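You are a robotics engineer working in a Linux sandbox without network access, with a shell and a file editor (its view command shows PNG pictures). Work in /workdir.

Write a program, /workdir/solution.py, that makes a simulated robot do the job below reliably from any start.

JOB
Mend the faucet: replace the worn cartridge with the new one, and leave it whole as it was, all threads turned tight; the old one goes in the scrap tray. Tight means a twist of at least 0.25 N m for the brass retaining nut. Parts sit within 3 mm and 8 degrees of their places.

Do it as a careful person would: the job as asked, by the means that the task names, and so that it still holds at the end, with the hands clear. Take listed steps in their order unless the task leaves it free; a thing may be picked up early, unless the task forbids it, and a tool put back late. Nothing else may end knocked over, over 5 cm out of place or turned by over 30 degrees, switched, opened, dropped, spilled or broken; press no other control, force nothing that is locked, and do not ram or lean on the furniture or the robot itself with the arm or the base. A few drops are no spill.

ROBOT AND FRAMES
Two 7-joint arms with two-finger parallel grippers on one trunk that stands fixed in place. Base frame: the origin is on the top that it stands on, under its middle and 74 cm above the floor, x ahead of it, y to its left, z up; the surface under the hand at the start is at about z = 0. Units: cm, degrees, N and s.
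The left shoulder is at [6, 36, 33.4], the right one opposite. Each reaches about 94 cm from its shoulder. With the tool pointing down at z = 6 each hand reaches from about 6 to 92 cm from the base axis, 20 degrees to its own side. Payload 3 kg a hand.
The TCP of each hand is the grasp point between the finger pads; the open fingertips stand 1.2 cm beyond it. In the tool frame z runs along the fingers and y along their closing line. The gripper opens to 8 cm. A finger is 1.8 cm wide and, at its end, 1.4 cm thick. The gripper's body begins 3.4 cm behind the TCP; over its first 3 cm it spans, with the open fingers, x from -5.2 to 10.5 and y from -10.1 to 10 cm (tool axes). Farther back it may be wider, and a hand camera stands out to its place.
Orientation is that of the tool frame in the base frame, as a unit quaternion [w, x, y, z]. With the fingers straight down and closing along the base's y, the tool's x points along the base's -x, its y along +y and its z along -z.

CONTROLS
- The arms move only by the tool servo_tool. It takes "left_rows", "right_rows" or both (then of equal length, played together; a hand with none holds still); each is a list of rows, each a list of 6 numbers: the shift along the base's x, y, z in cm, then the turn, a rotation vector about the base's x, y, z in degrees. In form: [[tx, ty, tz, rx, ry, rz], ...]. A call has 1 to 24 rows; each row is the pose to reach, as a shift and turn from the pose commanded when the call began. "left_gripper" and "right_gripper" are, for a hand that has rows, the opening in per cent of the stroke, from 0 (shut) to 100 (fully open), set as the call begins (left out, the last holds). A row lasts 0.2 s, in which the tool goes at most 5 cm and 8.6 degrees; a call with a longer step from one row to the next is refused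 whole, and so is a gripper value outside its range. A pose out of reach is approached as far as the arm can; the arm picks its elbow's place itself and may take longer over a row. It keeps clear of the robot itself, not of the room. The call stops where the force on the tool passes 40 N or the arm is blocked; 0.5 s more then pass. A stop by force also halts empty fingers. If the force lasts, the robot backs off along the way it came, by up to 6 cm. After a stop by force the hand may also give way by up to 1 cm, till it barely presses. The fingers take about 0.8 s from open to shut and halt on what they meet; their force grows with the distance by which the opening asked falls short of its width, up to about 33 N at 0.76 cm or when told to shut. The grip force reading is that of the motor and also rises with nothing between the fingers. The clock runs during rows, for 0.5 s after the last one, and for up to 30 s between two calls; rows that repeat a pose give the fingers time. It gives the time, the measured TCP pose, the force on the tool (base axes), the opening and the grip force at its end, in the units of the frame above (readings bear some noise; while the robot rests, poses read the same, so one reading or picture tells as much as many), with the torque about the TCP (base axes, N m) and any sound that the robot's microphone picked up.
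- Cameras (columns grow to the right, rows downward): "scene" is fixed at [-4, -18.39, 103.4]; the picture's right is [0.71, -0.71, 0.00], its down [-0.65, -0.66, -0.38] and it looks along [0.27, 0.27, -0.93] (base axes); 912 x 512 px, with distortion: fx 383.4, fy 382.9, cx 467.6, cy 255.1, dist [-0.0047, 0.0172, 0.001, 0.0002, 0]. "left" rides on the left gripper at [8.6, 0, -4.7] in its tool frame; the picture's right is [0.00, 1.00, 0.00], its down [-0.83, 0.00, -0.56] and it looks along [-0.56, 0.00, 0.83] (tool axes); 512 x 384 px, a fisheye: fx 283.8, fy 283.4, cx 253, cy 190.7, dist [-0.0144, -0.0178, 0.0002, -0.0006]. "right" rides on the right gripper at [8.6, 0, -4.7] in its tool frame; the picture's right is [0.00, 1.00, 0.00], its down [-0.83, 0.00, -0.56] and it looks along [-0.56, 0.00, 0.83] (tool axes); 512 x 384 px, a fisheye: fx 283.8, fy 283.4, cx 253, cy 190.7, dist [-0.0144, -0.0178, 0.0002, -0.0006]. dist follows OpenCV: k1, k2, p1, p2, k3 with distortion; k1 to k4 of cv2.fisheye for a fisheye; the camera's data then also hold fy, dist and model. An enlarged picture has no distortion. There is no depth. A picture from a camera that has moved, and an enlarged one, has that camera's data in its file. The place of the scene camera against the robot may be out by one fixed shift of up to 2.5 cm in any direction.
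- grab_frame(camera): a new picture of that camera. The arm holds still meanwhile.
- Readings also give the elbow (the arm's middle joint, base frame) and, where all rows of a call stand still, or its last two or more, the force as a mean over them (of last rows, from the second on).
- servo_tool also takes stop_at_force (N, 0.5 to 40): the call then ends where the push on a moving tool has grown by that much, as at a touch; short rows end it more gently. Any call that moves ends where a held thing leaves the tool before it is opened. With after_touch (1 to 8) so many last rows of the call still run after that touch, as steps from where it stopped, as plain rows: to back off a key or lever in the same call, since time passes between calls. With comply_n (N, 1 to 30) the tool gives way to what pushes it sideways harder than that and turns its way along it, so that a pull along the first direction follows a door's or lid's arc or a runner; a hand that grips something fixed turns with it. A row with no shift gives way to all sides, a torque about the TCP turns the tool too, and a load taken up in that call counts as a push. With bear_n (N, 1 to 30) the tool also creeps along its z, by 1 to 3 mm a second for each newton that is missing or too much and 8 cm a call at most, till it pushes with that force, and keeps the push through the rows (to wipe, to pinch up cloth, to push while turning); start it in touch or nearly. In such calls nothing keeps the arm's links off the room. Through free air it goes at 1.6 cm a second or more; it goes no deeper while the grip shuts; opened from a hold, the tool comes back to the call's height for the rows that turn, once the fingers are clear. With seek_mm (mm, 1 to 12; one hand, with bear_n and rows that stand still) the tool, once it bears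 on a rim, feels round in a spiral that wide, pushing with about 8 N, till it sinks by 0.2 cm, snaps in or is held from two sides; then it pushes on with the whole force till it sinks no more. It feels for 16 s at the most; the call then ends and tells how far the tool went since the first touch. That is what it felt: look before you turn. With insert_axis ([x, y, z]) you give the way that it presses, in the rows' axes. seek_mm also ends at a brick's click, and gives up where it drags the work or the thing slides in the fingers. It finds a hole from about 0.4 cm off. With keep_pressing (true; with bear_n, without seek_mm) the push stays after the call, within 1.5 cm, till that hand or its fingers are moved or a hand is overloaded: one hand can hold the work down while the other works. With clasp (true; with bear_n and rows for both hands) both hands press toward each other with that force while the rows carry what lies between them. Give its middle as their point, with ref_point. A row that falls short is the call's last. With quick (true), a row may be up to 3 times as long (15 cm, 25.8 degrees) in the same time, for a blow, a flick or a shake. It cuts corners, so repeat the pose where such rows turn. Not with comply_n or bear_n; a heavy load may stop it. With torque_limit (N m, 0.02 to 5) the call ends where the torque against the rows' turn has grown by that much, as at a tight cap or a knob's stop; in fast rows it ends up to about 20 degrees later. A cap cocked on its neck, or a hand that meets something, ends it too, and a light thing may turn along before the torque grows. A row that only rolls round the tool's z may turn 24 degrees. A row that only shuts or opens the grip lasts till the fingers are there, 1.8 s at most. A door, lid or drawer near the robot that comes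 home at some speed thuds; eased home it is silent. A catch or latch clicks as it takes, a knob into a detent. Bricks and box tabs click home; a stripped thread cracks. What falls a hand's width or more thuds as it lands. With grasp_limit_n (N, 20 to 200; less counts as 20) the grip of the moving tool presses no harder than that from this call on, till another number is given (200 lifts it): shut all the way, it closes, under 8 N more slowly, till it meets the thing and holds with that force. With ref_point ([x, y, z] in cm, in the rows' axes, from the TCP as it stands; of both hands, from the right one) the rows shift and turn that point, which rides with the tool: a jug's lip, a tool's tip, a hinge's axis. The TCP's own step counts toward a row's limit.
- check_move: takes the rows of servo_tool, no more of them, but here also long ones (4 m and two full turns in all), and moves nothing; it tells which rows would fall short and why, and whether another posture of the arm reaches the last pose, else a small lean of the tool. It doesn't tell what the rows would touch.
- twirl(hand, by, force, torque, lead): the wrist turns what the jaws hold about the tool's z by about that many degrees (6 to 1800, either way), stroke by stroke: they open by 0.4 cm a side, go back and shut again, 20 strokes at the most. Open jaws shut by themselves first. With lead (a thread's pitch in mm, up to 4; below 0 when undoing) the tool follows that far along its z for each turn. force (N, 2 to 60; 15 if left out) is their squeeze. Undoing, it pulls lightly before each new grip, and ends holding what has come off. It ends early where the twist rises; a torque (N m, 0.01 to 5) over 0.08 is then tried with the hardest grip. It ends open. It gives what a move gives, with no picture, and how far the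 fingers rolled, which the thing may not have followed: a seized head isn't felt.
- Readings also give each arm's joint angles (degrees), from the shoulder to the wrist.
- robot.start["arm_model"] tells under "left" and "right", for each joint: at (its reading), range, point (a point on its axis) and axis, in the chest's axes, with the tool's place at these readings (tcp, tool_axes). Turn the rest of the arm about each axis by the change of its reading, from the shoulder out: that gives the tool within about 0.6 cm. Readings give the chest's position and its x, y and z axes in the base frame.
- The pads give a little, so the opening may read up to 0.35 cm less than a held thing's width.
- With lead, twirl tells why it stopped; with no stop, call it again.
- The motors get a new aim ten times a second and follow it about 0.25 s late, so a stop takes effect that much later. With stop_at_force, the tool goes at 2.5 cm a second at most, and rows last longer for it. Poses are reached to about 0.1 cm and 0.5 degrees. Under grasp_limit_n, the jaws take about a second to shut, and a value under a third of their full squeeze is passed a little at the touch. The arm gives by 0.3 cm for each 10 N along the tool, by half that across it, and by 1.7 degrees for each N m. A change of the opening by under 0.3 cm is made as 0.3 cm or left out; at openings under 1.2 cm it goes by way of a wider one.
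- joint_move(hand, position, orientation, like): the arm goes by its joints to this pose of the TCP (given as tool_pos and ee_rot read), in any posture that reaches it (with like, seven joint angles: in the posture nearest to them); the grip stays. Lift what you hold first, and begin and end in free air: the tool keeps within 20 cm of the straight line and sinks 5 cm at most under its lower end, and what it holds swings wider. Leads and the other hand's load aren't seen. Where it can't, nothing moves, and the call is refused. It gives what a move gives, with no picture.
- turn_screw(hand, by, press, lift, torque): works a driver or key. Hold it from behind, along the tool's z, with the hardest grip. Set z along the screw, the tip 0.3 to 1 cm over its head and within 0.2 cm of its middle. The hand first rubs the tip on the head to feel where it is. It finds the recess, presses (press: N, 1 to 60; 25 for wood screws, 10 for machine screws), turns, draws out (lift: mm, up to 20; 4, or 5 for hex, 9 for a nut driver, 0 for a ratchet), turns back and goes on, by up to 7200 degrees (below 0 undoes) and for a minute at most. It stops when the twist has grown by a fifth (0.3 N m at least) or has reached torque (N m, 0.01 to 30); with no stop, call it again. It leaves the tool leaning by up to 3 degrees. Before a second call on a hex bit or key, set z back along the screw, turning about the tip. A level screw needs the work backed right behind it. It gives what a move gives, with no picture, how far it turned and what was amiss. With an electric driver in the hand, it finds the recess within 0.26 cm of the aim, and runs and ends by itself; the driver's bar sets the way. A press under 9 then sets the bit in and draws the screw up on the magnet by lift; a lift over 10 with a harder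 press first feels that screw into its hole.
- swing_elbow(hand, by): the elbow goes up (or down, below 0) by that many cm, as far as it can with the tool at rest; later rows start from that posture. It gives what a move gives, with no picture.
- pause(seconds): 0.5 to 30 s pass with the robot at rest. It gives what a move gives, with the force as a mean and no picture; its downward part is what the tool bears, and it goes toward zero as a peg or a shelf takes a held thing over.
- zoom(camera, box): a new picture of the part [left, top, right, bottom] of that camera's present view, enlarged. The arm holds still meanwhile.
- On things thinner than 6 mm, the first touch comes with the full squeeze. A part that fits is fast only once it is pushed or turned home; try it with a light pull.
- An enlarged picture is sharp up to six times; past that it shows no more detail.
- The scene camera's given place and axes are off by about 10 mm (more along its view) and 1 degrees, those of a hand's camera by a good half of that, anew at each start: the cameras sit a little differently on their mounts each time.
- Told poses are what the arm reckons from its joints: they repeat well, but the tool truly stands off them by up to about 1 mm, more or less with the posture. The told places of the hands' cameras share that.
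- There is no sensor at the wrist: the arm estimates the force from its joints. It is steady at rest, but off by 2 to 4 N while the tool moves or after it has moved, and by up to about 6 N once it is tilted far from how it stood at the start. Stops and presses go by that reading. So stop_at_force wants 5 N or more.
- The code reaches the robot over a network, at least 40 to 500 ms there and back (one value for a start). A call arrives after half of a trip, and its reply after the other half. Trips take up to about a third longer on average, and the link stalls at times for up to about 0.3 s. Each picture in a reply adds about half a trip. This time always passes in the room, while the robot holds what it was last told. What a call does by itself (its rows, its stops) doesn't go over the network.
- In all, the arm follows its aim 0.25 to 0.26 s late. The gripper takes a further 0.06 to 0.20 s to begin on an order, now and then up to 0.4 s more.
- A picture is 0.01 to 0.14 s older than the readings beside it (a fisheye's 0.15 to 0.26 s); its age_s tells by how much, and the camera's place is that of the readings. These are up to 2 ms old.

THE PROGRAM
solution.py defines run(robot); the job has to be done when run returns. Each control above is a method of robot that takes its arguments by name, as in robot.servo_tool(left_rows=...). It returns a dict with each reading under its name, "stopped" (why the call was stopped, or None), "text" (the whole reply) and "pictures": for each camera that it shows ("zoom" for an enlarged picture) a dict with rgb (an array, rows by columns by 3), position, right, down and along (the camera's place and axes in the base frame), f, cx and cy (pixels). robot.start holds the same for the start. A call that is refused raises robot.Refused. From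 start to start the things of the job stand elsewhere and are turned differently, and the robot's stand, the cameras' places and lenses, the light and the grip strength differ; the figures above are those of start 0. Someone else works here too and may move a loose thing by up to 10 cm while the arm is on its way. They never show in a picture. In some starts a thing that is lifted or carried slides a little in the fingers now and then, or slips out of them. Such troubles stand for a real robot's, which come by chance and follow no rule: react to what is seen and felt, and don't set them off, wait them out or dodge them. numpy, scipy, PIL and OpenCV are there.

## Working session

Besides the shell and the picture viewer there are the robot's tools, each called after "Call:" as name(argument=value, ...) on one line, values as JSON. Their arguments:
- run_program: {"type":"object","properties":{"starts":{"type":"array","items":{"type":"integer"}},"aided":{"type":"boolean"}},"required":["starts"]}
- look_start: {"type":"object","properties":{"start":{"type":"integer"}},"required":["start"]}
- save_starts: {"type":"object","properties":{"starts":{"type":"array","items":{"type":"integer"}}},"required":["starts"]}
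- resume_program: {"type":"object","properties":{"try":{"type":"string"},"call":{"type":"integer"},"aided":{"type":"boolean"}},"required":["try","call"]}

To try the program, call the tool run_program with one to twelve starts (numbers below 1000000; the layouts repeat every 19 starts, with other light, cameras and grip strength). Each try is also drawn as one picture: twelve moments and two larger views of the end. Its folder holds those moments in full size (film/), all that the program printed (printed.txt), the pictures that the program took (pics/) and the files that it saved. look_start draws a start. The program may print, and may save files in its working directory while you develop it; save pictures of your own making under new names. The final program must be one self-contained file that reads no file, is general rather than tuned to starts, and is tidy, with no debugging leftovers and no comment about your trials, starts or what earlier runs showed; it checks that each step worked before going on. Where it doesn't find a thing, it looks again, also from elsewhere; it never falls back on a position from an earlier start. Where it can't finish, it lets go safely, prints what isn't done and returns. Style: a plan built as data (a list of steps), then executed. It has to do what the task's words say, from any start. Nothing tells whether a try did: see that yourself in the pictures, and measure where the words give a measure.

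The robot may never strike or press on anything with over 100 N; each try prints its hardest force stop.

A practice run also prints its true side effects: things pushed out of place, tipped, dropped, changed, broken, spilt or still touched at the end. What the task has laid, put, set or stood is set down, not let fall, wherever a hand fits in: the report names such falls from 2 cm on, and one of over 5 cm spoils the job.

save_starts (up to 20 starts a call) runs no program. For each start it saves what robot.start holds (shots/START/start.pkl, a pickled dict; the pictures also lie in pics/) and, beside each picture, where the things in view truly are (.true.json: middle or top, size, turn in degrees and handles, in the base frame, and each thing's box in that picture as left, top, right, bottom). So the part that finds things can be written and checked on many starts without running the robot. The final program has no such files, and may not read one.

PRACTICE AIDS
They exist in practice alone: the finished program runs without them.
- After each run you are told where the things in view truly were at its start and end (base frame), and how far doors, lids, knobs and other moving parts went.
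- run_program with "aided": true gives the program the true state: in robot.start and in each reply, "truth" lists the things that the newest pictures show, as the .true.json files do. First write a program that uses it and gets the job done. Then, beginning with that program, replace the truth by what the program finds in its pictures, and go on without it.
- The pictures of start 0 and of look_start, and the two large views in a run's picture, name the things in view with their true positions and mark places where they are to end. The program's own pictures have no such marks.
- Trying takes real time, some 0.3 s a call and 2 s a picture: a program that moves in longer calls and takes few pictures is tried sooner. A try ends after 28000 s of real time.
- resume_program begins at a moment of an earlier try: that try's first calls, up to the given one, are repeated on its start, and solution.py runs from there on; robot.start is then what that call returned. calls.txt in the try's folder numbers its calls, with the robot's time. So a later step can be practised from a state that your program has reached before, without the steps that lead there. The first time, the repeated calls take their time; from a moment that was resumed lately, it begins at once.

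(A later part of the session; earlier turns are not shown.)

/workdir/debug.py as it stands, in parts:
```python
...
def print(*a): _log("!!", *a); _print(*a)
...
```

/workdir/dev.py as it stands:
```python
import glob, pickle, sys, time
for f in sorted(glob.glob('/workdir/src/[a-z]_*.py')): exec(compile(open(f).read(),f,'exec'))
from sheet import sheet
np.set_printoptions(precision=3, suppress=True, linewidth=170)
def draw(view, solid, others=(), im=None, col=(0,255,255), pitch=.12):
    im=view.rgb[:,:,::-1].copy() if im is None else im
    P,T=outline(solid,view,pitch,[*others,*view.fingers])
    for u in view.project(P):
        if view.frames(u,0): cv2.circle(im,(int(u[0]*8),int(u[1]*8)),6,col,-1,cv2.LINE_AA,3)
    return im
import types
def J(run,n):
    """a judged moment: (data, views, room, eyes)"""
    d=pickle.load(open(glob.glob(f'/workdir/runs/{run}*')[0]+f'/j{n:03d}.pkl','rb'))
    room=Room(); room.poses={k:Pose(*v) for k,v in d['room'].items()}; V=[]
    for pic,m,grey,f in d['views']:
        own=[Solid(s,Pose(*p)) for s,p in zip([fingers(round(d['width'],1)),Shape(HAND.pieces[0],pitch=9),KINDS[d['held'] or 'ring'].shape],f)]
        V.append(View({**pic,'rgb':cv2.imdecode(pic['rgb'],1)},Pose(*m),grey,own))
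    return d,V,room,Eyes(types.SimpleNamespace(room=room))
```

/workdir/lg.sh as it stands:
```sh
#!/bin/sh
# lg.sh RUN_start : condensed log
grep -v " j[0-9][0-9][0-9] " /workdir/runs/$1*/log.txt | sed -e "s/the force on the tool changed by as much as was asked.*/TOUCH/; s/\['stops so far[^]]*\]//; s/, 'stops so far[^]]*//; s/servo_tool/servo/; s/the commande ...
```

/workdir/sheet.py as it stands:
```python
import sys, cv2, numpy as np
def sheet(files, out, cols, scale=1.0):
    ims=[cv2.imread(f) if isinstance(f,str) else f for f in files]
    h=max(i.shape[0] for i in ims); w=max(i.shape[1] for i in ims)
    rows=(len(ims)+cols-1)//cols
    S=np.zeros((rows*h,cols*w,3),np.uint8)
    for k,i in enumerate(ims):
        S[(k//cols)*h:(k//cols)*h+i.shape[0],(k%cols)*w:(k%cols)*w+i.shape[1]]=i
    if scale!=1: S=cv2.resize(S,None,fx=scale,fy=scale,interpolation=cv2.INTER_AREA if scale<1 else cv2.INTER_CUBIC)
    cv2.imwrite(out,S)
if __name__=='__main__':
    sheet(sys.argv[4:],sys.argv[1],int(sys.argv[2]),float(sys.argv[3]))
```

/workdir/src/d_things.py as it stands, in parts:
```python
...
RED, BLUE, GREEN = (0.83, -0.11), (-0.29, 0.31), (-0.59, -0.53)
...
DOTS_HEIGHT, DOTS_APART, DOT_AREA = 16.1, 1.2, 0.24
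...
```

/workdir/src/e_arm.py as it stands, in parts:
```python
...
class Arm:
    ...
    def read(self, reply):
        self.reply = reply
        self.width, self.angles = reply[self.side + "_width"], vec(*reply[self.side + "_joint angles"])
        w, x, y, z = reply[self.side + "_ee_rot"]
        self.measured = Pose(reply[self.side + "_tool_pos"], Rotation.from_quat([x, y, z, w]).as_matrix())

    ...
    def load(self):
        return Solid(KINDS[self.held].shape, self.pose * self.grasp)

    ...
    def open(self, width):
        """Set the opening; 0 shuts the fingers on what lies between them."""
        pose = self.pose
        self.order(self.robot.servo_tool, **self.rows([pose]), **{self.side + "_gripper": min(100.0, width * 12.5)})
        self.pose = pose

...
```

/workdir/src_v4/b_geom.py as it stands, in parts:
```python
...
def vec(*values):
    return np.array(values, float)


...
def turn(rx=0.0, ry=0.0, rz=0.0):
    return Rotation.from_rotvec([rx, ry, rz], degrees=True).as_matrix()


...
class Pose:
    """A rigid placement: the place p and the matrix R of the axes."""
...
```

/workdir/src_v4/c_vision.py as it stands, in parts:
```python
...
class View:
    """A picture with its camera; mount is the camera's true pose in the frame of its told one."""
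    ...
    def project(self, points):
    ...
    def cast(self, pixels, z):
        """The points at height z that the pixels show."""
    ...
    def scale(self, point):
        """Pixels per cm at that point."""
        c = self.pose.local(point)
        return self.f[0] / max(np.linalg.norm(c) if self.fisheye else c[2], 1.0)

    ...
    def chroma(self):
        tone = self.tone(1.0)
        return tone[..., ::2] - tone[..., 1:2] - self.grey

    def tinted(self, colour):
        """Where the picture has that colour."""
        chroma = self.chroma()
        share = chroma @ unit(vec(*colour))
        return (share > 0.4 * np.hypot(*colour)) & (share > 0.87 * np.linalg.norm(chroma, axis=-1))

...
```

```bash
cd /workdir; cat shots/96/pics/000_scene.true.json | head -c 2500; echo; cat > t96b.py <<'E'
from dev import *
import json
from PIL import Image
def pic(p):
    j=json.load(open(p+'.json')); j['rgb']=np.array(Image.open(p+'.png').convert('RGB')); return j
def dots_of(v):
    out=[]
    for colour in (vec(*RED)*0.6,BLUE):
        cs=cv2.findContours(v.tinted(colour).astype(np.uint8),cv2.RETR_LIST,cv2.CHAIN_APPROX_NONE)[0]; o=[]
        for c in cs:
            rim=v.cast(c[:,0],DOTS_HEIGHT)[:,:2].astype(np.float32); mo=cv2.moments(rim); r=cv2.minEnclosingCircle(rim)[1]
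            if 0.04<mo['m00']<1 and mo['m00']/(np.pi*r*r)>0.7: o.append((mo['m00']/DOT_AREA,r,vec(mo['m10']/mo['m00'],mo['m01']/mo['m00'],DOTS_HEIGHT)))
        out.append(o)
    return out
for run in sorted(glob.glob('runs/045_start*')):
    R=run+'/pics/'; Z=sorted(glob.glob(R+'*_zoom.png'))[:10]
    w=[p for p in sorted(glob.glob(R+'*_right.png')) if p<Z[0]][-1]
    grey=np.median(View(pic(w[:-4])).chroma(),axis=(0,1)); row=[]; S=[]
    for z in Z:
        v=View(pic(z[:-4]),None,grey); r,b=dots_of(v)
        if r and b:
            r,b=min(product(r,b),key=lambda p:abs(np.linalg.norm(p[0][2]-p[1][2])-1.2))
            row.append(f'{r[0]:.2f}/{np.linalg.norm(r[2]-b[2]):.2f}'); S.append((v,v.project(np.array([r[2],b[2]]))))
        else: row.append('-')
    near=S[0][0].cast(S[0][1],DOTS_HEIGHT).mean(axis=0)
    def misses(values):
        dots=values[6:].reshape(2,3); e=[0.02*values[:3],0.01*values[3:6],[1e-3*(dots[:,2].mean()-DOTS_HEIGHT)]]
        for view,px in S:
            view.pose=view.told*Pose(values[:3],turn(*values[3:6])); e.append((view.project(dots)-px).ravel()/view.scale(near))
        return np.concatenate(e)
    res=least_squares(misses,np.r_[np.zeros(6),S[0][0].cast(S[0][1],DOTS_HEIGHT).ravel()],loss='soft_l1',f_scale=.05)
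    print(run[-12:],' '.join(row)); print('     ',res.x.round(2),np.median(abs(res.fun)).round(3))
E
OMP_NUM_THREADS=1 python3 t96b.py
```

```text
{"time_s": 0.0, "things": [{"name": "cartridge", "centre": [18.3, -14.8, 3.4], "size": [3.5, 3.9, 6.8], "yaw": -58.0, "tilt": 0, "foot_top_z": [0.0, 6.8], "box": [622, 395, 656, 465]}, {"name": "faucet lever", "centre": [14.2, 0.0, 14.8], "size": [3.8, 10.4, 2.2], "yaw": -90.0, "tilt": 4, "foot_top_z": [13.3, 16.3], "box": [474, 286, 546, 316]}, {"name": "brass retaining nut", "centre": [17.5, 0.0, 11.2], "size": [5.4, 5.1, 2.5], "yaw": -90.0, "tilt": 0, "foot_top_z": [10.0, 12.5], "box": [507, 340, 550, 347]}, {"name": "trim dome", "centre": [17.5, 0.0, 11.9], "size": [6.2, 5.9, 3.1], "yaw": -90.0, "tilt": 0, "foot_top_z": [10.4, 13.5], "box": [503, 310, 555, 344]}, {"name": "worn cartridge", "centre": [17.3, 0.0, 11.9], "size": [3.5, 3.9, 6.8], "yaw": -90.0, "tilt": 0, "foot_top_z": [8.5, 15.3], "box": [521, 312, 538, 315]}, {"name": "leaflet", "centre": [44.9, 1.7, 13.3], "size": [42.0, 19.3, 26.5], "yaw": -100.0, "tilt": 0, "foot_top_z": [0.0, 26.5], "box": [526, 176, 798, 428]}]}
045_start100 1.48/1.26 1.40/1.27 1.54/1.32 1.43/1.30 1.30/1.30 1.29/1.24 1.40/1.24 1.34/1.24 1.59/1.31 1.66/1.30
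      [-0.05 -0.83  0.06  0.33  0.27 -0.13 22.37  0.49 16.27 22.37 -0.7  16.27] 0.01
045_start101 1.46/1.25 1.40/1.25 1.49/1.29 1.39/1.28 1.21/1.28 1.27/1.23 1.38/1.23 1.36/1.23 1.51/1.28 1.58/1.28
      [ 0.39  0.23  0.12  0.29  0.2   0.01 22.4  10.64 16.65 22.4   9.44 16.65] 0.004
045_start102 1.43/1.22 1.34/1.22 1.40/1.23 1.31/1.24 1.17/1.24 1.25/1.22 1.37/1.21 1.35/1.22 1.45/1.24 1.50/1.24
      [-0.43 -0.09 -0.03 -0.39 -0.05 -0.1  22.43  0.61 16.43 22.43 -0.59 16.43] 0.004
045_start104 1.31/1.18 1.25/1.18 1.25/1.16 1.17/1.17 0.98/1.17 1.20/1.19 1.30/1.19 1.27/1.19 1.29/1.16 1.33/1.17
      [ 0.28 -0.86 -0.29 -0.14 -0.37  0.37 22.44  0.59 15.65 22.44 -0.61 15.65] 0.007
045_start107 1.42/1.23 1.38/1.24 1.45/1.26 1.37/1.25 1.17/1.26 1.27/1.22 1.38/1.22 1.32/1.22 1.49/1.26 1.53/1.26
      [  0.26  -0.15   1.13   0.01  -0.3   -0.16  22.42  -9.4   15.47  22.42 -10.6   15.46] 0.003
045_start109 1.25/1.16 1.17/1.17 1.15/1.14 1.11/1.15 1.02/1.14 1.14/1.18 1.25/1.18 1.19/1.17 1.20/1.15 1.23/1.14
      [ 0.45 -1.36  0.38  0.44  0.28  0.56 17.47  5.66 14.49 17.47  4.46 14.49] 0.01
045_start111 1.22/1.15 1.19/1.16 1.15/1.13 1.11/1.14 1.07/1.14 1.16/1.17 1.24/1.18 1.21/1.17 1.18/1.13 1.22/1.14
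      [-0.3  -0.01  1.2   0.31  0.05 -0.18 17.28  5.65 14.56 17.28  4.45 14.56] 0.008
045_start112 1.25/1.16 1.19/1.16 1.17/1.14 1.12/1.14 0.97/1.14 1.17/1.18 1.25/1.18 1.23/1.18 1.21/1.14 1.24/1.14
      [  0.24  -0.45   0.14  -0.28   0.04   0.14  22.37  -9.35  15.31  22.38 -10.55  15.31] 0.006
045_start130 1.51/1.29 1.45/1.30 1.66/1.38 1.53/1.36 1.49/1.35 1.29/1.25 1.41/1.26 1.37/1.25 1.66/1.35 1.71/1.34
      [-0.38 -0.23  1.14  0.57  0.26  0.18 17.38  5.66 15.92 17.38  4.46 15.92] 0.005
/045_start95 1.44/1.25 1.34/1.24 1.45/1.27 1.38/1.28 1.21/1.27 1.26/1.23 1.36/1.22 1.33/1.23 1.52/1.28 1.55/1.27
      [-0.32  0.13  1.   -0.55  0.28  0.44 22.33  0.64 15.98 22.33 -0.56 15.98] 0.006
/045_start96 1.78/1.39 1.69/1.38 2.18/1.54 1.92/1.53 1.77/1.53 1.42/1.31 1.55/1.30 1.50/1.31 2.14/1.52 2.27/1.53
      [ 0.18  0.72  1.17 -0.77 -0.22 -0.19 17.46  0.63 17.51 17.46 -0.57 17.51] 0.006
/045_start98 1.36/1.21 1.27/1.21 1.29/1.21 1.23/1.22 1.02/1.21 1.20/1.20 1.33/1.21 1.28/1.20 1.37/1.21 1.43/1.20
      [-0.29 -0.88 -0.26  0.38  0.49  0.19 22.38  0.54 15.84 22.38 -0.66 15.84] 0.005
```

```bash
cd /workdir; for r in runs/04[45]_start*; do python3 - $r <<'E'
import sys,re
r=sys.argv[1]; T={}
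for l in open(r+'/trace.txt'):
    a=l.split(); T[int(a[0])]=int(a[1][1:])
def t(c):
    k=[x for x in T if x<=c]; return T[max(k)] if k else 0
S=[(int(m.group(1)),int(m.group(2))) for m in re.finditer(r'\[(\d+) \d+s\] STEP (\d+)',open(r+'/log.txt').read())]
ts=[t(c) for c,_ in S]+[max(T.values())]
print(r[5:].ljust(14),ts[-1],[b-a for a,b in zip(ts,ts[1:])])
E
done; ./lg.sh 045_start98 190 | sed -n '1,400p' | grep -n -A45 "STEP 5" | head -90
```

```text
044_start75    857 [7, 43, 38, 71, 11, 39, 39, 154, 37, 62, 48, 47, 46, 108, 59, 43, 5]
044_start77    991 [7, 45, 40, 76, 13, 46, 44, 139, 45, 55, 143, 50, 51, 107, 64, 61, 5]
044_start78    934 [8, 46, 46, 80, 18, 45, 43, 159, 44, 63, 48, 65, 49, 111, 51, 52, 6]
044_start80    918 [8, 43, 41, 73, 15, 40, 37, 163, 41, 62, 49, 45, 45, 114, 84, 53, 5]
044_start82    701 [8, 45, 50, 85, 20, 55, 45, 149, 47, 78, 56, 63, 0]
044_start84    894 [8, 39, 43, 77, 16, 47, 38, 146, 41, 71, 54, 50, 44, 112, 52, 51, 5]
044_start86    876 [8, 41, 41, 74, 16, 45, 41, 135, 39, 55, 58, 56, 43, 107, 62, 50, 5]
044_start87    903 [8, 44, 44, 76, 16, 42, 40, 134, 44, 66, 49, 50, 52, 109, 73, 51, 5]
044_start88    877 [7, 39, 41, 69, 14, 38, 36, 134, 36, 54, 52, 42, 42, 133, 46, 89, 5]
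044_start89    907 [7, 43, 38, 74, 13, 46, 39, 132, 42, 71, 49, 50, 47, 107, 88, 56, 5]
044_start91    906 [7, 41, 46, 77, 14, 48, 39, 137, 41, 73, 56, 50, 47, 109, 62, 54, 5]
044_start92    560 [7, 41, 35, 73, 8, 39, 37, 159, 36, 60, 65, 0]
045_start100   852 [8, 39, 42, 68, 15, 41, 39, 133, 37, 64, 49, 50, 47, 114, 54, 48, 4]
045_start101   1100 [7, 37, 35, 62, 55, 42, 36, 131, 37, 75, 47, 46, 44, 108, 49, 285, 4]
045_start102   984 [8, 41, 38, 65, 14, 40, 39, 129, 45, 55, 48, 54, 43, 106, 50, 204, 5]
045_start104   883 [7, 41, 42, 69, 15, 41, 38, 167, 40, 60, 50, 47, 46, 113, 53, 49, 5]
045_start107   1114 [7, 42, 50, 74, 17, 42, 41, 152, 43, 65, 160, 115, 79, 112, 56, 53, 6]
045_start109   843 [6, 42, 39, 69, 12, 44, 35, 156, 38, 61, 43, 47, 44, 108, 48, 46, 5]
045_start111   940 [6, 39, 37, 68, 8, 40, 36, 162, 37, 131, 59, 47, 43, 118, 47, 57, 5]
045_start112   2068 [7, 37, 36, 59, 9, 36, 33, 151, 34, 50, 45, 42, 1524, 5]
045_start130   954 [6, 42, 41, 70, 8, 41, 38, 147, 38, 65, 144, 49, 45, 108, 49, 58, 5]
045_start95    957 [8, 46, 51, 80, 10, 43, 44, 141, 47, 69, 59, 54, 64, 125, 58, 53, 5]
045_start96    336 [6, 42, 284, 4]
045_start98    8920 [7, 43, 41, 69, 12, 70, 48, 151, 39, 55, 51, 50, 47, 109, 55, 8055, 18]
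8:[113 444s] STEP 5 take off the lever
9-[115 452s]  plan lever (2 calls): left w3.8 pick [22.42 -0.06 15.3 ] y180 l4 -> [ 30.  -35.    1.4] y180 l0
10-[125 470s]    servo left p=[22.47, -0.01, 15.24] F=[0.9, -1.2, 1.0] Tz=0.1 w=3.77   
11-[129 483s]    joint_move left p=[30.01, -34.76, 16.68] F=[0.5, 0.1, -2.2] Tz=0.07 w=0.0 stopped (left hand): the held thing left the tool; the commanded pose is now the measured one thud 
12-[129 483s] !! take off the lever: the lever slipped
13-[153 584s] STEP 6 take off the dome
14-[155 598s]  plan dome (2 calls): left w6.0 pick [22.51 -0.07 12.2 ] y180 l0 -> [ 30.  -37.5   1.8] y180 l0
15-[165 617s]    servo left p=[22.57, -0.01, 12.21] F=[1.4, -0.4, -1.1] Tz=-0.03 w=6.14   
16-[166 620s]    servo left p=[22.56, -0.01, 12.98] F=[1.3, 0.0, -2.7] Tz=-0.06 w=6.14  pop 
17-[175 653s]    servo left p=[30.05, -37.7, 1.83] F=[1.0, -0.5, 0.0] Tz=-0.03 w=6.14 stopped in row 12 (left hand): TOUCH
18-[179 659s] STEP 7 unscrew the nut
19-[181 665s]  plan nut (2 calls): left w5.15 pick [22.51 -0.07 12.2 ] y165 l0 -> [ 25.  -27.5   2.2] y-150 l0
20-[191 779s]    twirl left p=[22.54, -0.03, 12.54] F=[0.5, -0.4, -1.6] Tz=-0.08 w=6.62   ['fingers rolled: -720.0', 'strokes: 5']
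21-[192 871s]    twirl left p=[22.51, -0.04, 12.73] F=[-0.6, -1.3, -1.1] Tz=0.09 w=5.29 the force on the tool passed its limit at 40 N (the readings are from after the stop); the commanded pose
22-[193 874s]    servo left p=[22.51, -0.04, 12.73] F=[-0.3, -0.8, -0.9] Tz=0.13 w=5.29   
23-[195 879s]    servo left p=[22.52, -0.02, 13.68] F=[0.2, 1.4, -3.7] Tz=-0.04 w=5.29   
24-[205 912s]    servo left p=[24.94, -27.7, 2.31] F=[-0.5, -0.1, -0.2] Tz=-0.08 w=5.29 stopped in row 10 (left hand): TOUCH
25-[209 919s] STEP 8 take off the ring
26-[211 929s]  plan ring (2 calls): left w3.6 pick [22.51 -0.07 12.52] y-150 l0 -> [35.   22.5   1.42] y-150 l0
27-[221 946s]    servo left p=[22.55, 0.07, 12.51] F=[0.0, -0.1, 0.0] Tz=0.0 w=3.68   
28-[231 974s]    servo left p=[35.05, 22.36, 1.41] F=[-0.2, 1.2, 1.3] Tz=0.02 w=3.68 stopped in row 10 (left hand): TOUCH
29-[235 980s] STEP 9 put the worn cartridge in the tray
30-[244 1036s]  plan worn cartridge (2 calls): right w1.0 pick [22.51 -0.07 14.6 ] y180 l0 -> [22.53 20.06  6.3 ] y180 l0
31-[254 1052s]    servo right p=[22.67, -0.01, 14.66] F=[0.7, 0.1, 2.3] Tz=0.18 w=0.94   
32-[264 1082s]    servo right p=[22.56, 20.14, 6.63] F=[0.8, -0.1, 2.0] Tz=0.02 w=0.94 stopped in row 8 (right hand): TOUCH
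33-[272 1095s] STEP 10 put in the new cartridge
34-[276 1108s]  plan new cartridge (4 calls): left w1.0 pick [ 18.9  -14.28   6.1 ] y-20 l0 -> [22.51 -0.07 14.6 ] y-0 l0
35-[285 1125s]    servo left p=[18.84, -14.33, 6.14] F=[0.4, 1.8, -0.1] Tz=0.04 w=0.97   
36-[301 1175s]    servo left p=[22.32, -0.05, 16.7] F=[3.1, 0.4, -1.2] Tz=-0.04 w=0.97 stopped in row 10 (left hand): TOUCH
37-[304 1189s]    servo left p=[22.38, -0.05, 14.64] F=[2.1, 0.1, 1.1] Tz=0.15 w=0.97 stopped in row 8 (left hand): it sank and bears again, or is held from two sides; [0.01, -0.02, -2.0]']
38-[308 1196s] STEP 11 put on the ring
39-[312 1208s]  plan ring (4 calls): right w3.6 pick [35.04 22.44  1.43] y45 l0 -> [22.51 -0.07 12.52] y45 l0
40-[321 1227s]    servo right p=[34.88, 22.34, 1.42] F=[-0.2, 0.1, 1.8] Tz=0.12 w=3.66   
41-[337 1275s]    servo right p=[22.46, -0.16, 12.53] F=[0.1, -0.6, 3.1] Tz=0.08 w=3.63 stopped in row 22 (right hand): TOUCH
42-[341 1283s] STEP 12 put on the nut
43-[345 1291s]  plan nut (4 calls): left w5.15 pick [ 25.03 -27.51   2.2 ] y-152 l0 -> [22.51 -0.07 12.2 ] y165 l0
44-[354 1308s]    servo left p=[25.07, -27.59, 2.2] F=[1.2, 1.2, 0.6] Tz=0.03 w=5.36   
45-[370 1361s]    servo left p=[22.54, -0.03, 12.66] F=[-0.2, 0.5, 0.0] Tz=-0.01 w=5.36 stopped in row 11 (left hand): TOUCH
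46-[374 1368s] STEP 13 tighten the nut
47-[376 1371s]  plan nut (2 calls): left w5.15 pick [22.54  0.05 12.67] y-46 l0 -> [22.54  0.05 12.67] y-46 l1
48-[384 1451s]    twirl left p=[22.47, 0.02, 12.39] F=[0.1, 0.4, -1.8] Tz=0.06 w=6.79   
49-[385 1522s]    twirl left p=[22.48, -0.0, 12.31] F=[0.3, 0.4, -2.2] Tz=-0.02 w=6.74 the twist at the wrist rose to the torque asked for  
50-[396 1544s] STEP 14 snap on the dome
51-[398 1552s]  plan dome (2 calls): left w6.0 pick [ 29.98 -37.6    1.8 ] y165 l0 -> [22.51 -0.07 12.2 ] y165 l0
52-[407 1570s]    servo left p=[30.03, -37.67, 1.78] F=[0.6, 0.8, -0.4] Tz=-0.01 w=5.89   
53-[424 1626s]    servo left p=[22.55, -0.06, 12.26] F=[0.9, 0.5, 1.7] Tz=0.04 w=5.87 stopped in row 3 (left hand): TOUCH
```

```bash
cd /workdir; grep -n "STEP 15" runs/045_start98/log.txt; sed -n '/STEP 15/,$p' runs/045_start98/log.txt | cut -c1-200 | head -50; sed -n '/STEP 5/,/STEP 6/p' runs/045_start98/log.txt | cut -c1-160; cat mock.py | head -150
```

```text
197:[429 1638s] STEP 15 put on the lever
[429 1638s] STEP 15 put on the lever
[429 1638s]  plan lever (0 calls): None
[429 1638s]  plan lever (0 calls): None
[429 1638s]  plan lever (0 calls): None
[429 1638s]  plan lever (0 calls): None
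[431 1644s]    servo_tool left p=[22.41, -0.08, 15.2] F=[0.8, 1.3, -2.9] Tz=0.11 w=1.13   ['stops so far: 1, the hardest at 40 N']
[433 1647s]    joint_move left p=[22.31, -0.03, 16.55] F=[0.5, 0.3, -0.7] Tz=-0.02 w=0.0 stopped (left hand): the force on the tool passed its limit at 40 N (the readings are from after the stop); th 
[433 1647s] !! put on the lever: the left arm was stopped on its way
[438 1660s]   j143 lever: [ 36.46 -30.78  -0.04] y-169.6 l17.5 sup 0.53 
[438 1664s]   j144 lever: [ 36.03 -30.53   2.11] y-170.8 l174.8 sup 0.57 
[438 1668s]   j145 lever: [ 36.2  -31.38   2.16] y-174.7 l95.6 sup 0.66 
[438 1671s]   j146 lever: [ 36.02 -27.47   1.9 ] y-177.6 l89.4 sup 0.54 
[446 1691s]   j147 lever: [ 36.11 -30.37   0.32] y-176.4 l8.7 sup 0.44 
[446 1693s]   j148 lever: [ 36.07 -30.15   2.3 ] y-176.7 l174.7 sup 0.48 
[446 1695s]   j149 lever: [ 36.07 -31.56   1.77] y-177.7 l89.6 sup 0.71 
[446 1697s]   j150 lever: [ 35.88 -29.44   1.87] y-173.6 l89.6 sup 0.41 
[446 1697s]   j151 lever: [ 36.05 -31.53   1.89] y-177.8 l90.2 sup 0.66 
[446 1697s]  plan lever (0 calls): None
[446 1697s]  plan lever (0 calls): None
[446 1697s]  plan lever (0 calls): None
[446 1697s]  plan lever (0 calls): None
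[448 1706s]    servo_tool left p=[33.6, -28.85, 13.71] F=[0.3, -0.5, -1.2] Tz=0.01 w=0.0   ['stops so far: 2, the hardest at 40 N']
[454 1716s]   j152 lever: [ 36.11 -31.52   1.89] y-178.0 l89.7 sup 0.66 
[465 1739s]   j153 lever: [ 36.02 -35.06   0.13] y-166.7 l4.4 sup 0.47 
[465 1742s]   j154 lever: [ 36.12 -34.85   2.15] y-162.2 l174.8 sup 0.51 
[465 1746s]   j155 lever: [ 36.63 -35.59   2.05] y-167.2 l92.5 sup 0.66 
[465 1750s]   j156 lever: [ 44.73 -33.78   2.12] y7.7 l103.7 sup 0.71 
[473 1773s]   j157 lever: [ 44.96 -31.75  -0.1 ] y8.1 l1.8 sup 0.34 
[473 1775s]   j158 lever: [ 45.56 -32.55   2.06] y7.6 l177.0 sup 0.36 
[473 1780s]   j159 lever: [ 43.99 -29.94   1.76] y8.1 l91.4 sup 0.41 
[473 1786s]   j160 lever: [ 46.43 -33.92   1.11] y8.0 l87.0 sup 0.35 
[477 1801s]   j161 lever: [ 36.37 -35.2   -0.08] y-164.7 l23.6 sup 0.55 
[477 1805s]   j162 lever: [ 36.19 -34.51   2.27] y-163.0 l167.9 sup 0.65 
[477 1811s]   j163 lever: [ 36.36 -35.39   2.04] y-169.4 l104.2 sup 0.66 
[477 1814s]   j164 lever: [ 35.84 -31.66   1.76] y-172.7 l86.1 sup 0.62 
[485 1842s]   j165 lever: [ 36.17 -35.04   0.5 ] y-171.6 l11.4 sup 0.42 
[485 1848s]   j166 lever: [ 36.2  -34.32   2.14] y-166.5 l175.1 sup 0.39 
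[485 1852s]   j167 lever: [ 36.48 -35.65   1.85] y-169.3 l90.1 sup 0.74 
[485 1856s]   j168 lever: [ 35.89 -31.29   2.3 ] y-172.5 l90.0 sup 0.42 
[485 1856s]   j169 lever: [ 36.47 -35.63   1.9 ] y-169.4 l90.3 sup 0.73 
[485 1856s]  plan lever (0 calls): None
[485 1856s]  plan lever (0 calls): None
[485 1856s]  plan lever (0 calls): None
[485 1856s]  plan lever (0 calls): None
[487 1870s]    servo_tool left p=[36.18, -31.45, 13.43] F=[0.2, -0.7, -0.9] Tz=0.01 w=0.0   ['stops so far: 2, the hardest at 40 N']
[491 1876s]   j170 lever: [ 36.39 -35.65   1.92] y-170.7 l90.9 sup 0.71 
[502 1900s]   j171 lever: [ 37.26 -39.1   -0.08] y-148.2 l11.8 sup 0.49 
[502 1903s]   j172 lever: [ 37.01 -38.59   2.18] y-150.1 l169.4 sup 0.61 
[502 1906s]   j173 lever: [ 37.26 -39.1    1.98] y-162.6 l100.7 sup 0.72 
[502 1909s]   j174 lever: [ 36.16 -35.87   1.66] y-162.6 l82.0 sup 0.64 
[113 444s] STEP 5 take off the lever
[115 452s]  plan lever (2 calls): left w3.8 pick [22.42 -0.06 15.3 ] y180 l4 -> [ 30.  -35.    1.4] y180 l0
[122 463s]   j013 lever: [22.56  0.05 13.9 ] y0.3 l5.2 sup 0.89 
[125 470s]    servo_tool left p=[22.47, -0.01, 15.24] F=[0.9, -1.2, 1.0] Tz=0.1 w=3.77   
[129 483s]    joint_move left p=[30.01, -34.76, 16.68] F=[0.5, 0.1, -2.2] Tz=0.07 w=0.0 stopped (left hand): the held thing left the tool; the commanded pose is
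[129 483s] !! take off the lever: the lever slipped
[133 495s]   j014 lever: [ 35.78 -30.7   -0.05] y-178.0 l4.7 sup 0.53 
[133 499s]   j015 lever: [ 35.98 -30.74   2.22] y-171.8 l174.6 sup 0.57 
[133 503s]   j016 lever: [ 36.1  -31.54   1.88] y-177.6 l91.2 sup 0.75 
[133 507s]   j017 lever: [ 43.29 -31.05   1.81] y3.5 l92.0 sup 0.61 
[141 528s]   j018 lever: [ 36.03 -30.27   0.27] y-176.6 l6.8 sup 0.35 
[141 530s]   j019 lever: [ 36.08 -29.46   2.14] y-179.9 l179.6 sup 0.44 
[141 532s]   j020 lever: [ 36.11 -31.58   1.75] y-176.9 l91.5 sup 0.66 
[141 534s]   j021 lever: [ 35.77 -27.19   2.18] y-177.5 l91.3 sup 0.42 
[145 549s]   j022 lever: [ 36.17 -30.73  -0.09] y-172.4 l13.6 sup 0.63 
[145 553s]   j023 lever: [ 35.83 -30.29   2.06] y-170.2 l167.9 sup 0.65 
[145 555s]   j024 lever: [ 36.08 -31.53   1.84] y-175.9 l90.9 sup 0.75 
[145 558s]   j025 lever: [ 41.85 -30.73   2.03] y-1.7 l101.1 sup 0.57 
[153 577s]   j026 lever: [ 36.04 -30.71   0.12] y-178.8 l6.8 sup 0.46 
[153 579s]   j027 lever: [ 35.86 -30.6    2.33] y-177.7 l173.5 sup 0.42 
[153 582s]   j028 lever: [ 36.1  -31.54   1.79] y-176.1 l90.2 sup 0.72 
[153 584s]   j029 lever: [ 36.51 -29.33   1.89] y-163.9 l91.6 sup 0.36 
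[153 584s]   j030 lever: [ 36.09 -31.51   1.92] y-177.0 l91.1 sup 0.70 
[153 584s] STEP 6 take off the dome
"""kinematic stand-in for the robot and the eyes: tests the planning only"""
from dev import *
import json
class Refused(Exception): pass
class Mock:
    Refused=Refused
    def __init__(s,n):
        s.start=pickle.load(open(f'/workdir/shots/{n}/start.pkl','rb')); s.r={k:v for k,v in s.start.items() if k!='pictures'}; s.calls=0; s.time=0; s.job=None
    def arm(s,h): return next(a for a in s.job.pilot.arms if a.side==h)
    def put(s,h,P):
        a=s.arm(h); q=a.joints(P); x,y,z,w=Rotation.from_matrix(P.R).as_quat(); s.calls+=1
        if q is None: getattr(s,'note',print)('   MOCK: out of reach',h,P.p); q=a.angles
        s.time+=.8+abs(q-a.angles).max()/35
        s.r={**s.r,h+'_tool_pos':P.p.tolist(),h+'_ee_rot':[w,x,y,z],h+'_joint angles':q.tolist(),'stopped':None,'text':'','heard':None}
        return s.r
    def servo_tool(s,**a):
        h='left' if 'left_rows' in a else 'right'; rows=a[h+'_rows']; arm=s.arm(h); row=vec(*rows[-1]); P=Pose(arm.pose.p+row[:3],turn(*row[3:])@arm.pose.R); stopped=None
        if 'stop_at_force' in a and a['stop_at_force']<7 and np.allclose(rows[-1],rows[-2] if len(rows)>1 else rows[-1]): P=P.moved((1.85 if arm.held and not s.job.room.poses['faucet'].local(P.p)[2]>9 else .45)*UP); stopped='touch'
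        r=s.put(h,P)
        if h+'_gripper' in a: r[h+'_width']=max(a[h+'_gripper']/12.5,arm.gripped or 0) if a[h+'_gripper']==0 else a[h+'_gripper']/12.5
        r['stopped']=stopped; r['heard']='snap'
        return r
    def joint_move(s,hand,position,orientation,like):
        w,x,y,z=orientation; return s.put(hand,Pose(position,Rotation.from_quat([x,y,z,w]).as_matrix()))
    def pause(s,seconds): return s.r
    def check_move(s,**a): s.calls+=1; return {'text':'every row is in reach'}
    def twirl(s,hand,by,**a): return {**s.r,'stopped':'it has come off its thread' if by<0 else 'rose to the torque'}
def truth(n):
    T={}
    for f in glob.glob(f'/workdir/shots/{n}/pics/*.true.json'):
        d=json.load(open(f))
        for t in (d if isinstance(d,list) else d.get('things',d.get('truth',[]))): T[t['name']]=t
    return T
def setup(n):
    rob=Mock(n); job=Job(rob); rob.job=job; T=truth(n); R=job.room
    F=vec(*T['trim dome']['centre'])*[1,1,0]
    R.poses['faucet']=Pose(F); R.poses['tray']=Pose(F+[0,20,0]); job.assemble(); R.poses['lever']*=Pose(R=turn(ry=-4))
    t=T['leaflet']; R.poses['leaflet']=Pose(vec(*t['centre'])*[1,1,0],turn(rz=t['yaw']+90))
    t=T['cartridge']; R.poses['new cartridge']=Pose(vec(*t['centre'])*[1,1,0],turn(rz=t['yaw']+90))
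    job.eyes.check=lambda *a,**k:True; job.eyes.measure_load=lambda:True; job.eyes.judge=lambda v,n,g,*a:Match(g[0],1)
    job.eyes.find_tray=lambda:None; job.eyes.locate=lambda name,last:R.poses.update({name:R.seat(name)})
    job.pilot.arms[1].choose_rest(max(38,F[1]+38)); job.make_way(None)
    return rob,job
def _t(pose): return f"({pose.p[0]:.0f},{pose.p[1]:.0f})y{Pose(R=turn(*-tilt_between(-UP, pose.R[:, 2])) @ pose.R @ DOWN).yaw:.0f}"+(f"/{180 - pose.lean:.0f}" if pose.lean<174 else "")
_tr=Planner.transfer
def _tr2(self,name,goals,*a,**k):
    t0=time.time(); t=_tr(self,name,goals,*a,**k); dt=time.time()-t0
    print(f"| {name[:3]}"+(f" {dt:.0f}s" if dt>5 else ""),t and f"{t.arm.side[0].upper()}{'n' if t.grip is NECK else ''} "+(_t(t.pick)+">" if 'cart' in name else '')+_t(t.place),end=' '); return t
Planner.transfer=_tr2
def resumed(run,step,layout):
    rob,job=setup(layout); st=pickle.load(open(glob.glob(f'/workdir/runs/{run}*')[0]+f'/state{step}.pkl','rb'))
    job.room.poses={k:Pose(*v) for k,v in st['room'].items()}; job.pilot.arm=job.pilot.arms[st['arm']]
    print({k:(p.p.round(1).tolist(),round(p.yaw)) for k,p in job.room.poses.items()})
    return rob,job
def blame(job,arm,pts,*without):
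    if pts is None: return 'unreach'
    R=job.room; names=['foot','pole','baseR','baseL','walls']+[k for k in R.poses if k not in without]+['other']
    g=[]
    for s,k in zip(R.solids(*without)+job.pilot.other(arm).solids,names+['other']*9):
        d=gap_to([s],pts,2.5); g.append((d.min(),k,pts[d.argmin()].round().tolist()))
    return '%.1f %s %s'%min(g)
if __name__=='__main__':
    for n in map(int,sys.argv[1:]):
        rob,job=setup(n); print('L',n,end=' '); job.pilot.arm=job.pilot.arms[1]
        for step in PLAN[5:]:
            if not carry_out(job,step): print('  FAILED',step.text); break
        print('calls',rob.calls,flush=True)
```

```bash
cd /workdir; sed -n '150,400p' mock.py; cat fuzz.py; cat allmock.sh; cat ed.py
```

```text
"""kinematic stand-in with a true world and chance troubles: looks for dead ends in the logic"""
from mock import *
import mock as _m
from mock import _t
import traceback, io, contextlib
Planner.transfer=_m._tr
PARTS=STACK+('new cartridge',)
class World(Mock):
    def __init__(s,n,seed,p):
        super().__init__(n); s.rng=np.random.default_rng(seed); s.p=p; s.W=Room(); s.grip={}; s.tight=False; s.events=[]; s.worst=(9,''); s.troubles=0
    def note(s,*a): s.events.append(' '.join(map(str,a)))
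    def chance(s,k):
        hit=s.troubles<s.p['most'] and s.rng.random()<s.p[k]; s.troubles+=hit; return hit
    def tool(s,h):
        w,x,y,z=s.r[h+'_ee_rot']; return Pose(s.r[h+'_tool_pos'],Rotation.from_quat([x,y,z,w]).as_matrix())
    def true(s,name):
        for h,(n,g) in s.grip.items():
            if n==name: return s.tool(h)*g
        return s.W.poses[name]
    def lay(s,name,near,R,scatter):
        k=KINDS[name]; s.W.poses.pop(name,None)
        for i in range(2000):
            at=near*[1,1,0]+np.r_[s.rng.normal(0,scatter+i/100,2),0]
            P=s.W.grounded(name,resting(k.shape,R,core_of(k.shape)).moved(at)); pts=P(k.shape.skin)
            if 2<at[0]<60 and gap_to(s.W.solids(),pts[pts[:,2]>P(k.shape.skin)[:,2].min()+.15]).min()>0.05 and np.ptp(s.W.ground(P(k.shape.pieces[0].skin(.5))))==0: break
        s.W.poses[name]=P
    def drop(s,h):
        name=s.grip[h][0]; P=s.true(name); del s.grip[h]; k=KINDS[name]; s.r[h+'_width']=0.0
        if np.linalg.norm((P.p-s.W.poses['faucet'].p)[:2])<.5 and P.p[2]<k.mouth+2 and s.rng.random()<.6: s.settle(name,P,True); s.note('DROP home',name); return
        low=P.p[2]<5; way=UPRIGHT if s.rng.random()<(.6 if low else .25) else k.ways[s.rng.integers(len(k.ways))]
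        s.lay(name,P.p,turn(rz=s.rng.uniform(0,360))@way,.5 if low else 5); s.note('DROP',name,s.W.core(name).round(1),f'lean {s.W.poses[name].lean:.0f}')
    def settle(s,name,P,force=False):
        k=KINDS[name]; F=s.W.poses['faucet']
        if force or np.linalg.norm((P.p-F.p)[:2])<.6 and P.p[2]>8:
            s.W.poses[name]=Pose(F.p+UP*(k.seat+.4*(name=='nut')),turn(rz=P.yaw)); return
        z=P.R[2,2]; a=P.R[:,2]; goal=UP if z>(.85 if k.shape is CARTRIDGE else .7) else -UP if z<-.7 and k.shape is not CARTRIDGE else unit(a*[1,1,0])
        R=turn(*tilt_between(a,goal))@P.R; fall=P(k.shape.skin)[:,2].min()-s.W.ground(P(core_of(k.shape))[None])[0]
        if fall>2: s.note('FALL',name,round(fall,1))
        s.lay(name,P(core_of(k.shape)),R,.02)
    def contact(s,h,P):
        pts=P(fingers(round(s.r[h+'_width'],1)).skin); F=s.W.poses['faucet']
        if h in s.grip:
            n,g=s.grip[h]; Q=P*g; pts=np.r_[pts,Q(KINDS[n].shape.skin)]
            if np.linalg.norm((Q.p-F.p)[:2])<1 and Q.p[2]>7: return Q.p[2]<KINDS[n].seat+.4*(n=='nut')+s.jam
        elif s.r[h+'_width']<.3 and s.nudged(h,P): return True
        return (pts[:,2]-s.W.ground(pts)).min()<0
    jam=0; pushing=None
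    def nudged(s,h,P):
        for n in PARTS:
            if n in s.W.poses and not s.pushing and gap_to([s.W.solid(n)],P(fingers(0).skin)).min()<.03: s.pushing=n; return True
    def watch(s,h,frames):
        a=s.arm(h); pts=np.concatenate([a.body(f,s.r[h+'_width']) for f in frames])
        for n in s.W.poses:
            g=gap_to([s.W.solid(n)],pts,1).min()
            if g<-.15 and n!='leaflet' and n!=a.held: s.note('HIT',n,round(g,1))
    def servo_tool(s,**a):
        h='left' if 'left_rows' in a else 'right'; arm=s.arm(h); stopped=None; start=P=arm.pose
        for row in a[h+'_rows']:
            row=vec(*row); N=Pose(arm.pose.p+row[:3],turn(*row[3:])@arm.pose.R)
            if 'stop_at_force' in a and N.p[2]<P.p[2]-.01 and s.contact(h,N): stopped='touch'; break
            P=N
        if s.pushing and not stopped and np.linalg.norm((P.p-start.p)[:2])>.5:
            n=s.pushing; Q=s.W.poses[n]; d=(P.p-start.p)*[1,1,0]; R=Q.R
            if a.get('stop_at_force',0)>20:
                if KINDS[n].shape is not CARTRIDGE and abs(Q.lean-90)<30: R=turn(*90*unit(np.cross(UP,d)))@R; d=unit(d)*2
                s.settle(n,Pose(R=R@Q.R.T).moved(Q.p+d-R@Q.R.T@Q.p)*Q); s.note('pushed',n,s.W.core(n).round(1))
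        if P.p[2]>start.p[2]+.5: s.pushing=None
        if 'bear_n' in a: s.jam=s.jam*(s.rng.random()<.5)
        r=s.put(h,P); r['stopped']=stopped
        if h+'_gripper' in a:
            w=a[h+'_gripper']/12.5
            if w and h in s.grip:
                n=s.grip[h][0]; Q=s.true(n); del s.grip[h]; s.jam=0
                if not any(m==n for m,_ in s.grip.values()): s.settle(n,Q)
            elif h in s.grip: w=r[h+'_width']
            elif not w and arm.gripped:
                for n in PARTS:
                    Q=s.true(n)
                    if s.job.lost and n not in s.job.lost and n in s.W.poses: continue
                    if gap_to([Solid(KINDS[n].shape,Q)],P(np.array([[0,y*arm.gripped/2*.97,z] for y in(-1,1) for z in (0,.9)]))).min()<.25 and r[h+'_width']>arm.gripped:
                        s.grip[h]=(n,P.inverse()*Q); s.W.poses.pop(n,None); w=arm.gripped; s.tight&=n!='nut'; break
            r[h+'_width']=w
        elif h in s.grip and len(s.grip)==1 and P.p[2]>start.p[2]+1.5: s.trouble(h,P)
        return r
    def trouble(s,h,P):
        n,g=s.grip[h]
        if s.chance('drop'): s.drop(h)
        elif s.chance('slide'):
            t=s.rng.uniform(-25,25); d=vec(s.rng.uniform(-.5,.5),0,s.rng.uniform(-.3,.5)); s.grip[h]=(n,Pose(d,turn(ry=t))*g); s.note('SLIDE',n,round(t),d.round(1))
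        elif s.chance('jam'): s.jam=s.rng.uniform(.3,1.5); s.note('JAM',n,round(s.jam,1))
    def joint_move(s,hand,position,orientation,like):
        a=s.arm(hand); w,x,y,z=orientation; P=Pose(position,Rotation.from_quat([x,y,z,w]).as_matrix())
        fr=a.passage([a.pose,P],2)
        if fr is None: raise Refused('out of reach')
        s.watch(hand,fr); r=s.put(hand,P)
        if hand in s.grip and len(s.grip)==1 and s.rng.random()<.4: s.trouble(hand,P)
        return r
    def check_move(s,**a):
        s.calls+=1; h='left' if 'left_rows' in a else 'right'; arm=s.arm(h); bad=[]
        col=[Solid(Shape(tube(0,21,9.3),pitch=9),Pose((6,y,0))) for y in(-36,36)]
        for i,row in enumerate(a[h+'_rows']):
            P=Pose(arm.pose.p+row[:3],turn(*row[3:])@arm.pose.R)
            if gap_to(col,P(np.r_[HAND.skin,WRIST.skin])).min()<s.p['keep']: bad.append(i+1)
        return {'text':f'would fall short (row {bad[0]}: the arm would meet the body' if bad else 'every row is in reach'}
    def twirl(s,hand,by,**a):
        F=s.W.poses['faucet']; P=s.tool(hand)
        if by<0:
            if hand not in s.grip:
                s.grip[hand]=('nut',P.inverse()*s.W.poses.pop('nut')); s.put(hand,P.moved(UP)); s.r[hand+'_width']=5.15
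            return {**s.r,'stopped':'it has come off its thread'}
        s.W.poses['nut']=Pose(F.p+10*UP,s.W.poses['nut'].R); s.tight=True
        return {**s.r,'stopped':'rose to the torque'}
class Dummy:
    def __init__(s,arm,point,radius): s.pose=arm.pose*arm.lens; s.point,s.radius=point,radius; s.fingers=[None]+([arm.load()] if arm.held else [])
def _look(self,point=None,radius=None):
    self.order(self.robot.pause,seconds=.5); return Dummy(self,point,radius)
Arm.look=_look
import dev as _d
_d.search=lambda *a,**k:[]; _d.rate=lambda *a,**k:[0]
def _see(self,views,name,near,span,noise=.04):
    w=self.pilot.arm.robot; k=KINDS[name]; P=w.true(name); pts=P(k.shape.pieces[0].skin(1.0))
    if np.linalg.norm(P(core_of(k.shape))[:2]-near[:2])>span or abs(P(core_of(k.shape))[2]-near[2])>4.5: return Match(None,0.)
    if k.grips and max(in_sight(pts,v.pose.p,w.W.solids(name,*STACK,'barrel')).mean() for v in views)<.6: return Match(None,0.)
    return Match(P.moved(np.r_[w.rng.normal(0,noise,2),0])*Pose(R=turn(rz=w.rng.normal(0,.5))),.9)
Eyes.spot=lambda self,views,name,centre,span,step,ways=None:_see(self,views,name,centre,span*1.2,step/3)
Eyes.spot_on_faucet=lambda self,views,name:_see(self,views,name,self.room.seat(name).p+2*UP,1.5)
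Eyes.spot_in_fingers=lambda self,view,name,tool,pose:Match(self.pilot.arm.robot.true(name),.9)
Eyes.judge=lambda self,views,name,guesses,doubt,reach,axes=None:Match(self.pilot.arm.robot.true(name),.9) if axes is not None else _see(self,views,name,guesses[0](core_of(KINDS[name].shape)),1.2)
_reach=Job.reach_for
def _reach2(self,name,t):
    w=self.robot
    if name in w.W.poses and not w.W.on_faucet(name) and not w.W.in_tray(name) and w.chance('moved'):
        P=w.W.poses[name]; a=w.rng.uniform(0,360); c=w.W.core(name)
        for i in range(50):
            w.lay(name,c+w.rng.uniform(3,10)*turn(rz=a+i*47)[:,0],turn(rz=w.rng.uniform(-30,30))@P.R,.01)
            if gap_to(w.W.solids(name),w.W.poses[name](KINDS[name].shape.skin)).min()>1 and not w.W.in_tray(name): break
        w.note('MOVED',name,w.W.core(name).round(1))
    return _reach(self,name,t)
Job.reach_for=_reach2
_tr=Planner.transfer
def _tr3(self,name,goals,*a,**k):
    t0=time.time(); t=_tr(self,name,goals,*a,**k); dt=time.time()-t0
    self.pilot.arm.robot.note(f"plan {name} {dt:.0f}s",t and f"{t.arm.side[0].upper()} w{t.grip.width} "+_t(t.pick)+">"+_t(t.place)); return t
Planner.transfer=_tr3
P0=dict(drop=.05,slide=.08,jam=.03,moved=.12,most=3,keep=1.0)
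def world(seed,p=P0):
    n=seed%19; rob=World(n,seed,p); job=Job(rob); rob.job=job; T=truth(n); R=job.room
    F=vec(*T['trim dome']['centre'])*[1,1,0]
    R.poses['faucet']=Pose(F); R.poses['tray']=Pose(F+[0,20,0]); job.assemble(); R.poses['lever']*=Pose(R=turn(ry=-4))
    t=T['leaflet']; R.poses['leaflet']=Pose(vec(*t['centre'])*[1,1,0],turn(rz=t['yaw']+90))
    t=T['cartridge']; R.poses['new cartridge']=Pose(vec(*t['centre'])*[1,1,0],turn(rz=t['yaw']+90))*Pose((.2,0,0))
    rob.W.poses=dict(R.poses); job.pilot.arms[1].choose_rest(max(38,F[1]+38)); job.make_way(None); job.pilot.arm=job.pilot.arms[1]
    return rob,job
def once(seed,p=P0,limit=900):
    rob,job=world(seed,p); t0=time.time(); ok=True
    _d.print=lambda *a:rob.note('!!',*a)
    import signal
    def bell(*a): raise TimeoutError()
    signal.signal(signal.SIGALRM,bell); signal.alarm(limit)
    try:
        for step in PLAN[5:]:
            if not carry_out(job,step): ok=False; break
    except Exception: rob.note(traceback.format_exc()); ok=False
    signal.alarm(0)
    ok=ok and rob.tight and not rob.grip and rob.W.in_tray('worn cartridge') and all(rob.W.on_faucet(n) for n in PARTS[1:])
    flags=[e for e in rob.events if e[:3] in('DRO','SLI','JAM','MOV','HIT','FAL')]
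    open(f'fz/{seed}.txt','w').write('\n'.join(rob.events)+'\n')
    print('ok  ' if ok else 'FAIL',seed,f'L{seed%19} {time.time()-t0:.0f}s',rob.calls,'; '.join(dict.fromkeys(flags)),'' if ok else '=> '+[e for e in rob.events if e[:2] in('!!','Tr')][-1][-150:],flush=True)
    return rob,job
if __name__=='__main__':
    for a in sys.argv[1:]:
        lo,hi=(a.split('-')+[a])[:2]
        for seed in range(int(lo),int(hi)+1): once(seed)
cd /workdir; export OMP_NUM_THREADS=1 OPENBLAS_NUM_THREADS=1
python3 mock.py 0 1 2 3 4 5 6 7 8 9 > m0.txt 2>&1 &
python3 mock.py 10 11 12 13 14 15 16 17 18 > m1.txt 2>&1; wait; cat m0.txt m1.txt
def sub(p,*pairs):
    s=open(p).read()
    for a,b in pairs:
        assert s.count(a)==1,(p,a,s.count(a))
        s=s.replace(a,b)
    open(p,'w').write(s)
def cut(p,start,end,new):
    s=open(p).read(); a=s.index(start); b=s.index(end,a) if end else len(s)
    open(p,'w').write(s[:a]+new+s[b:])
```

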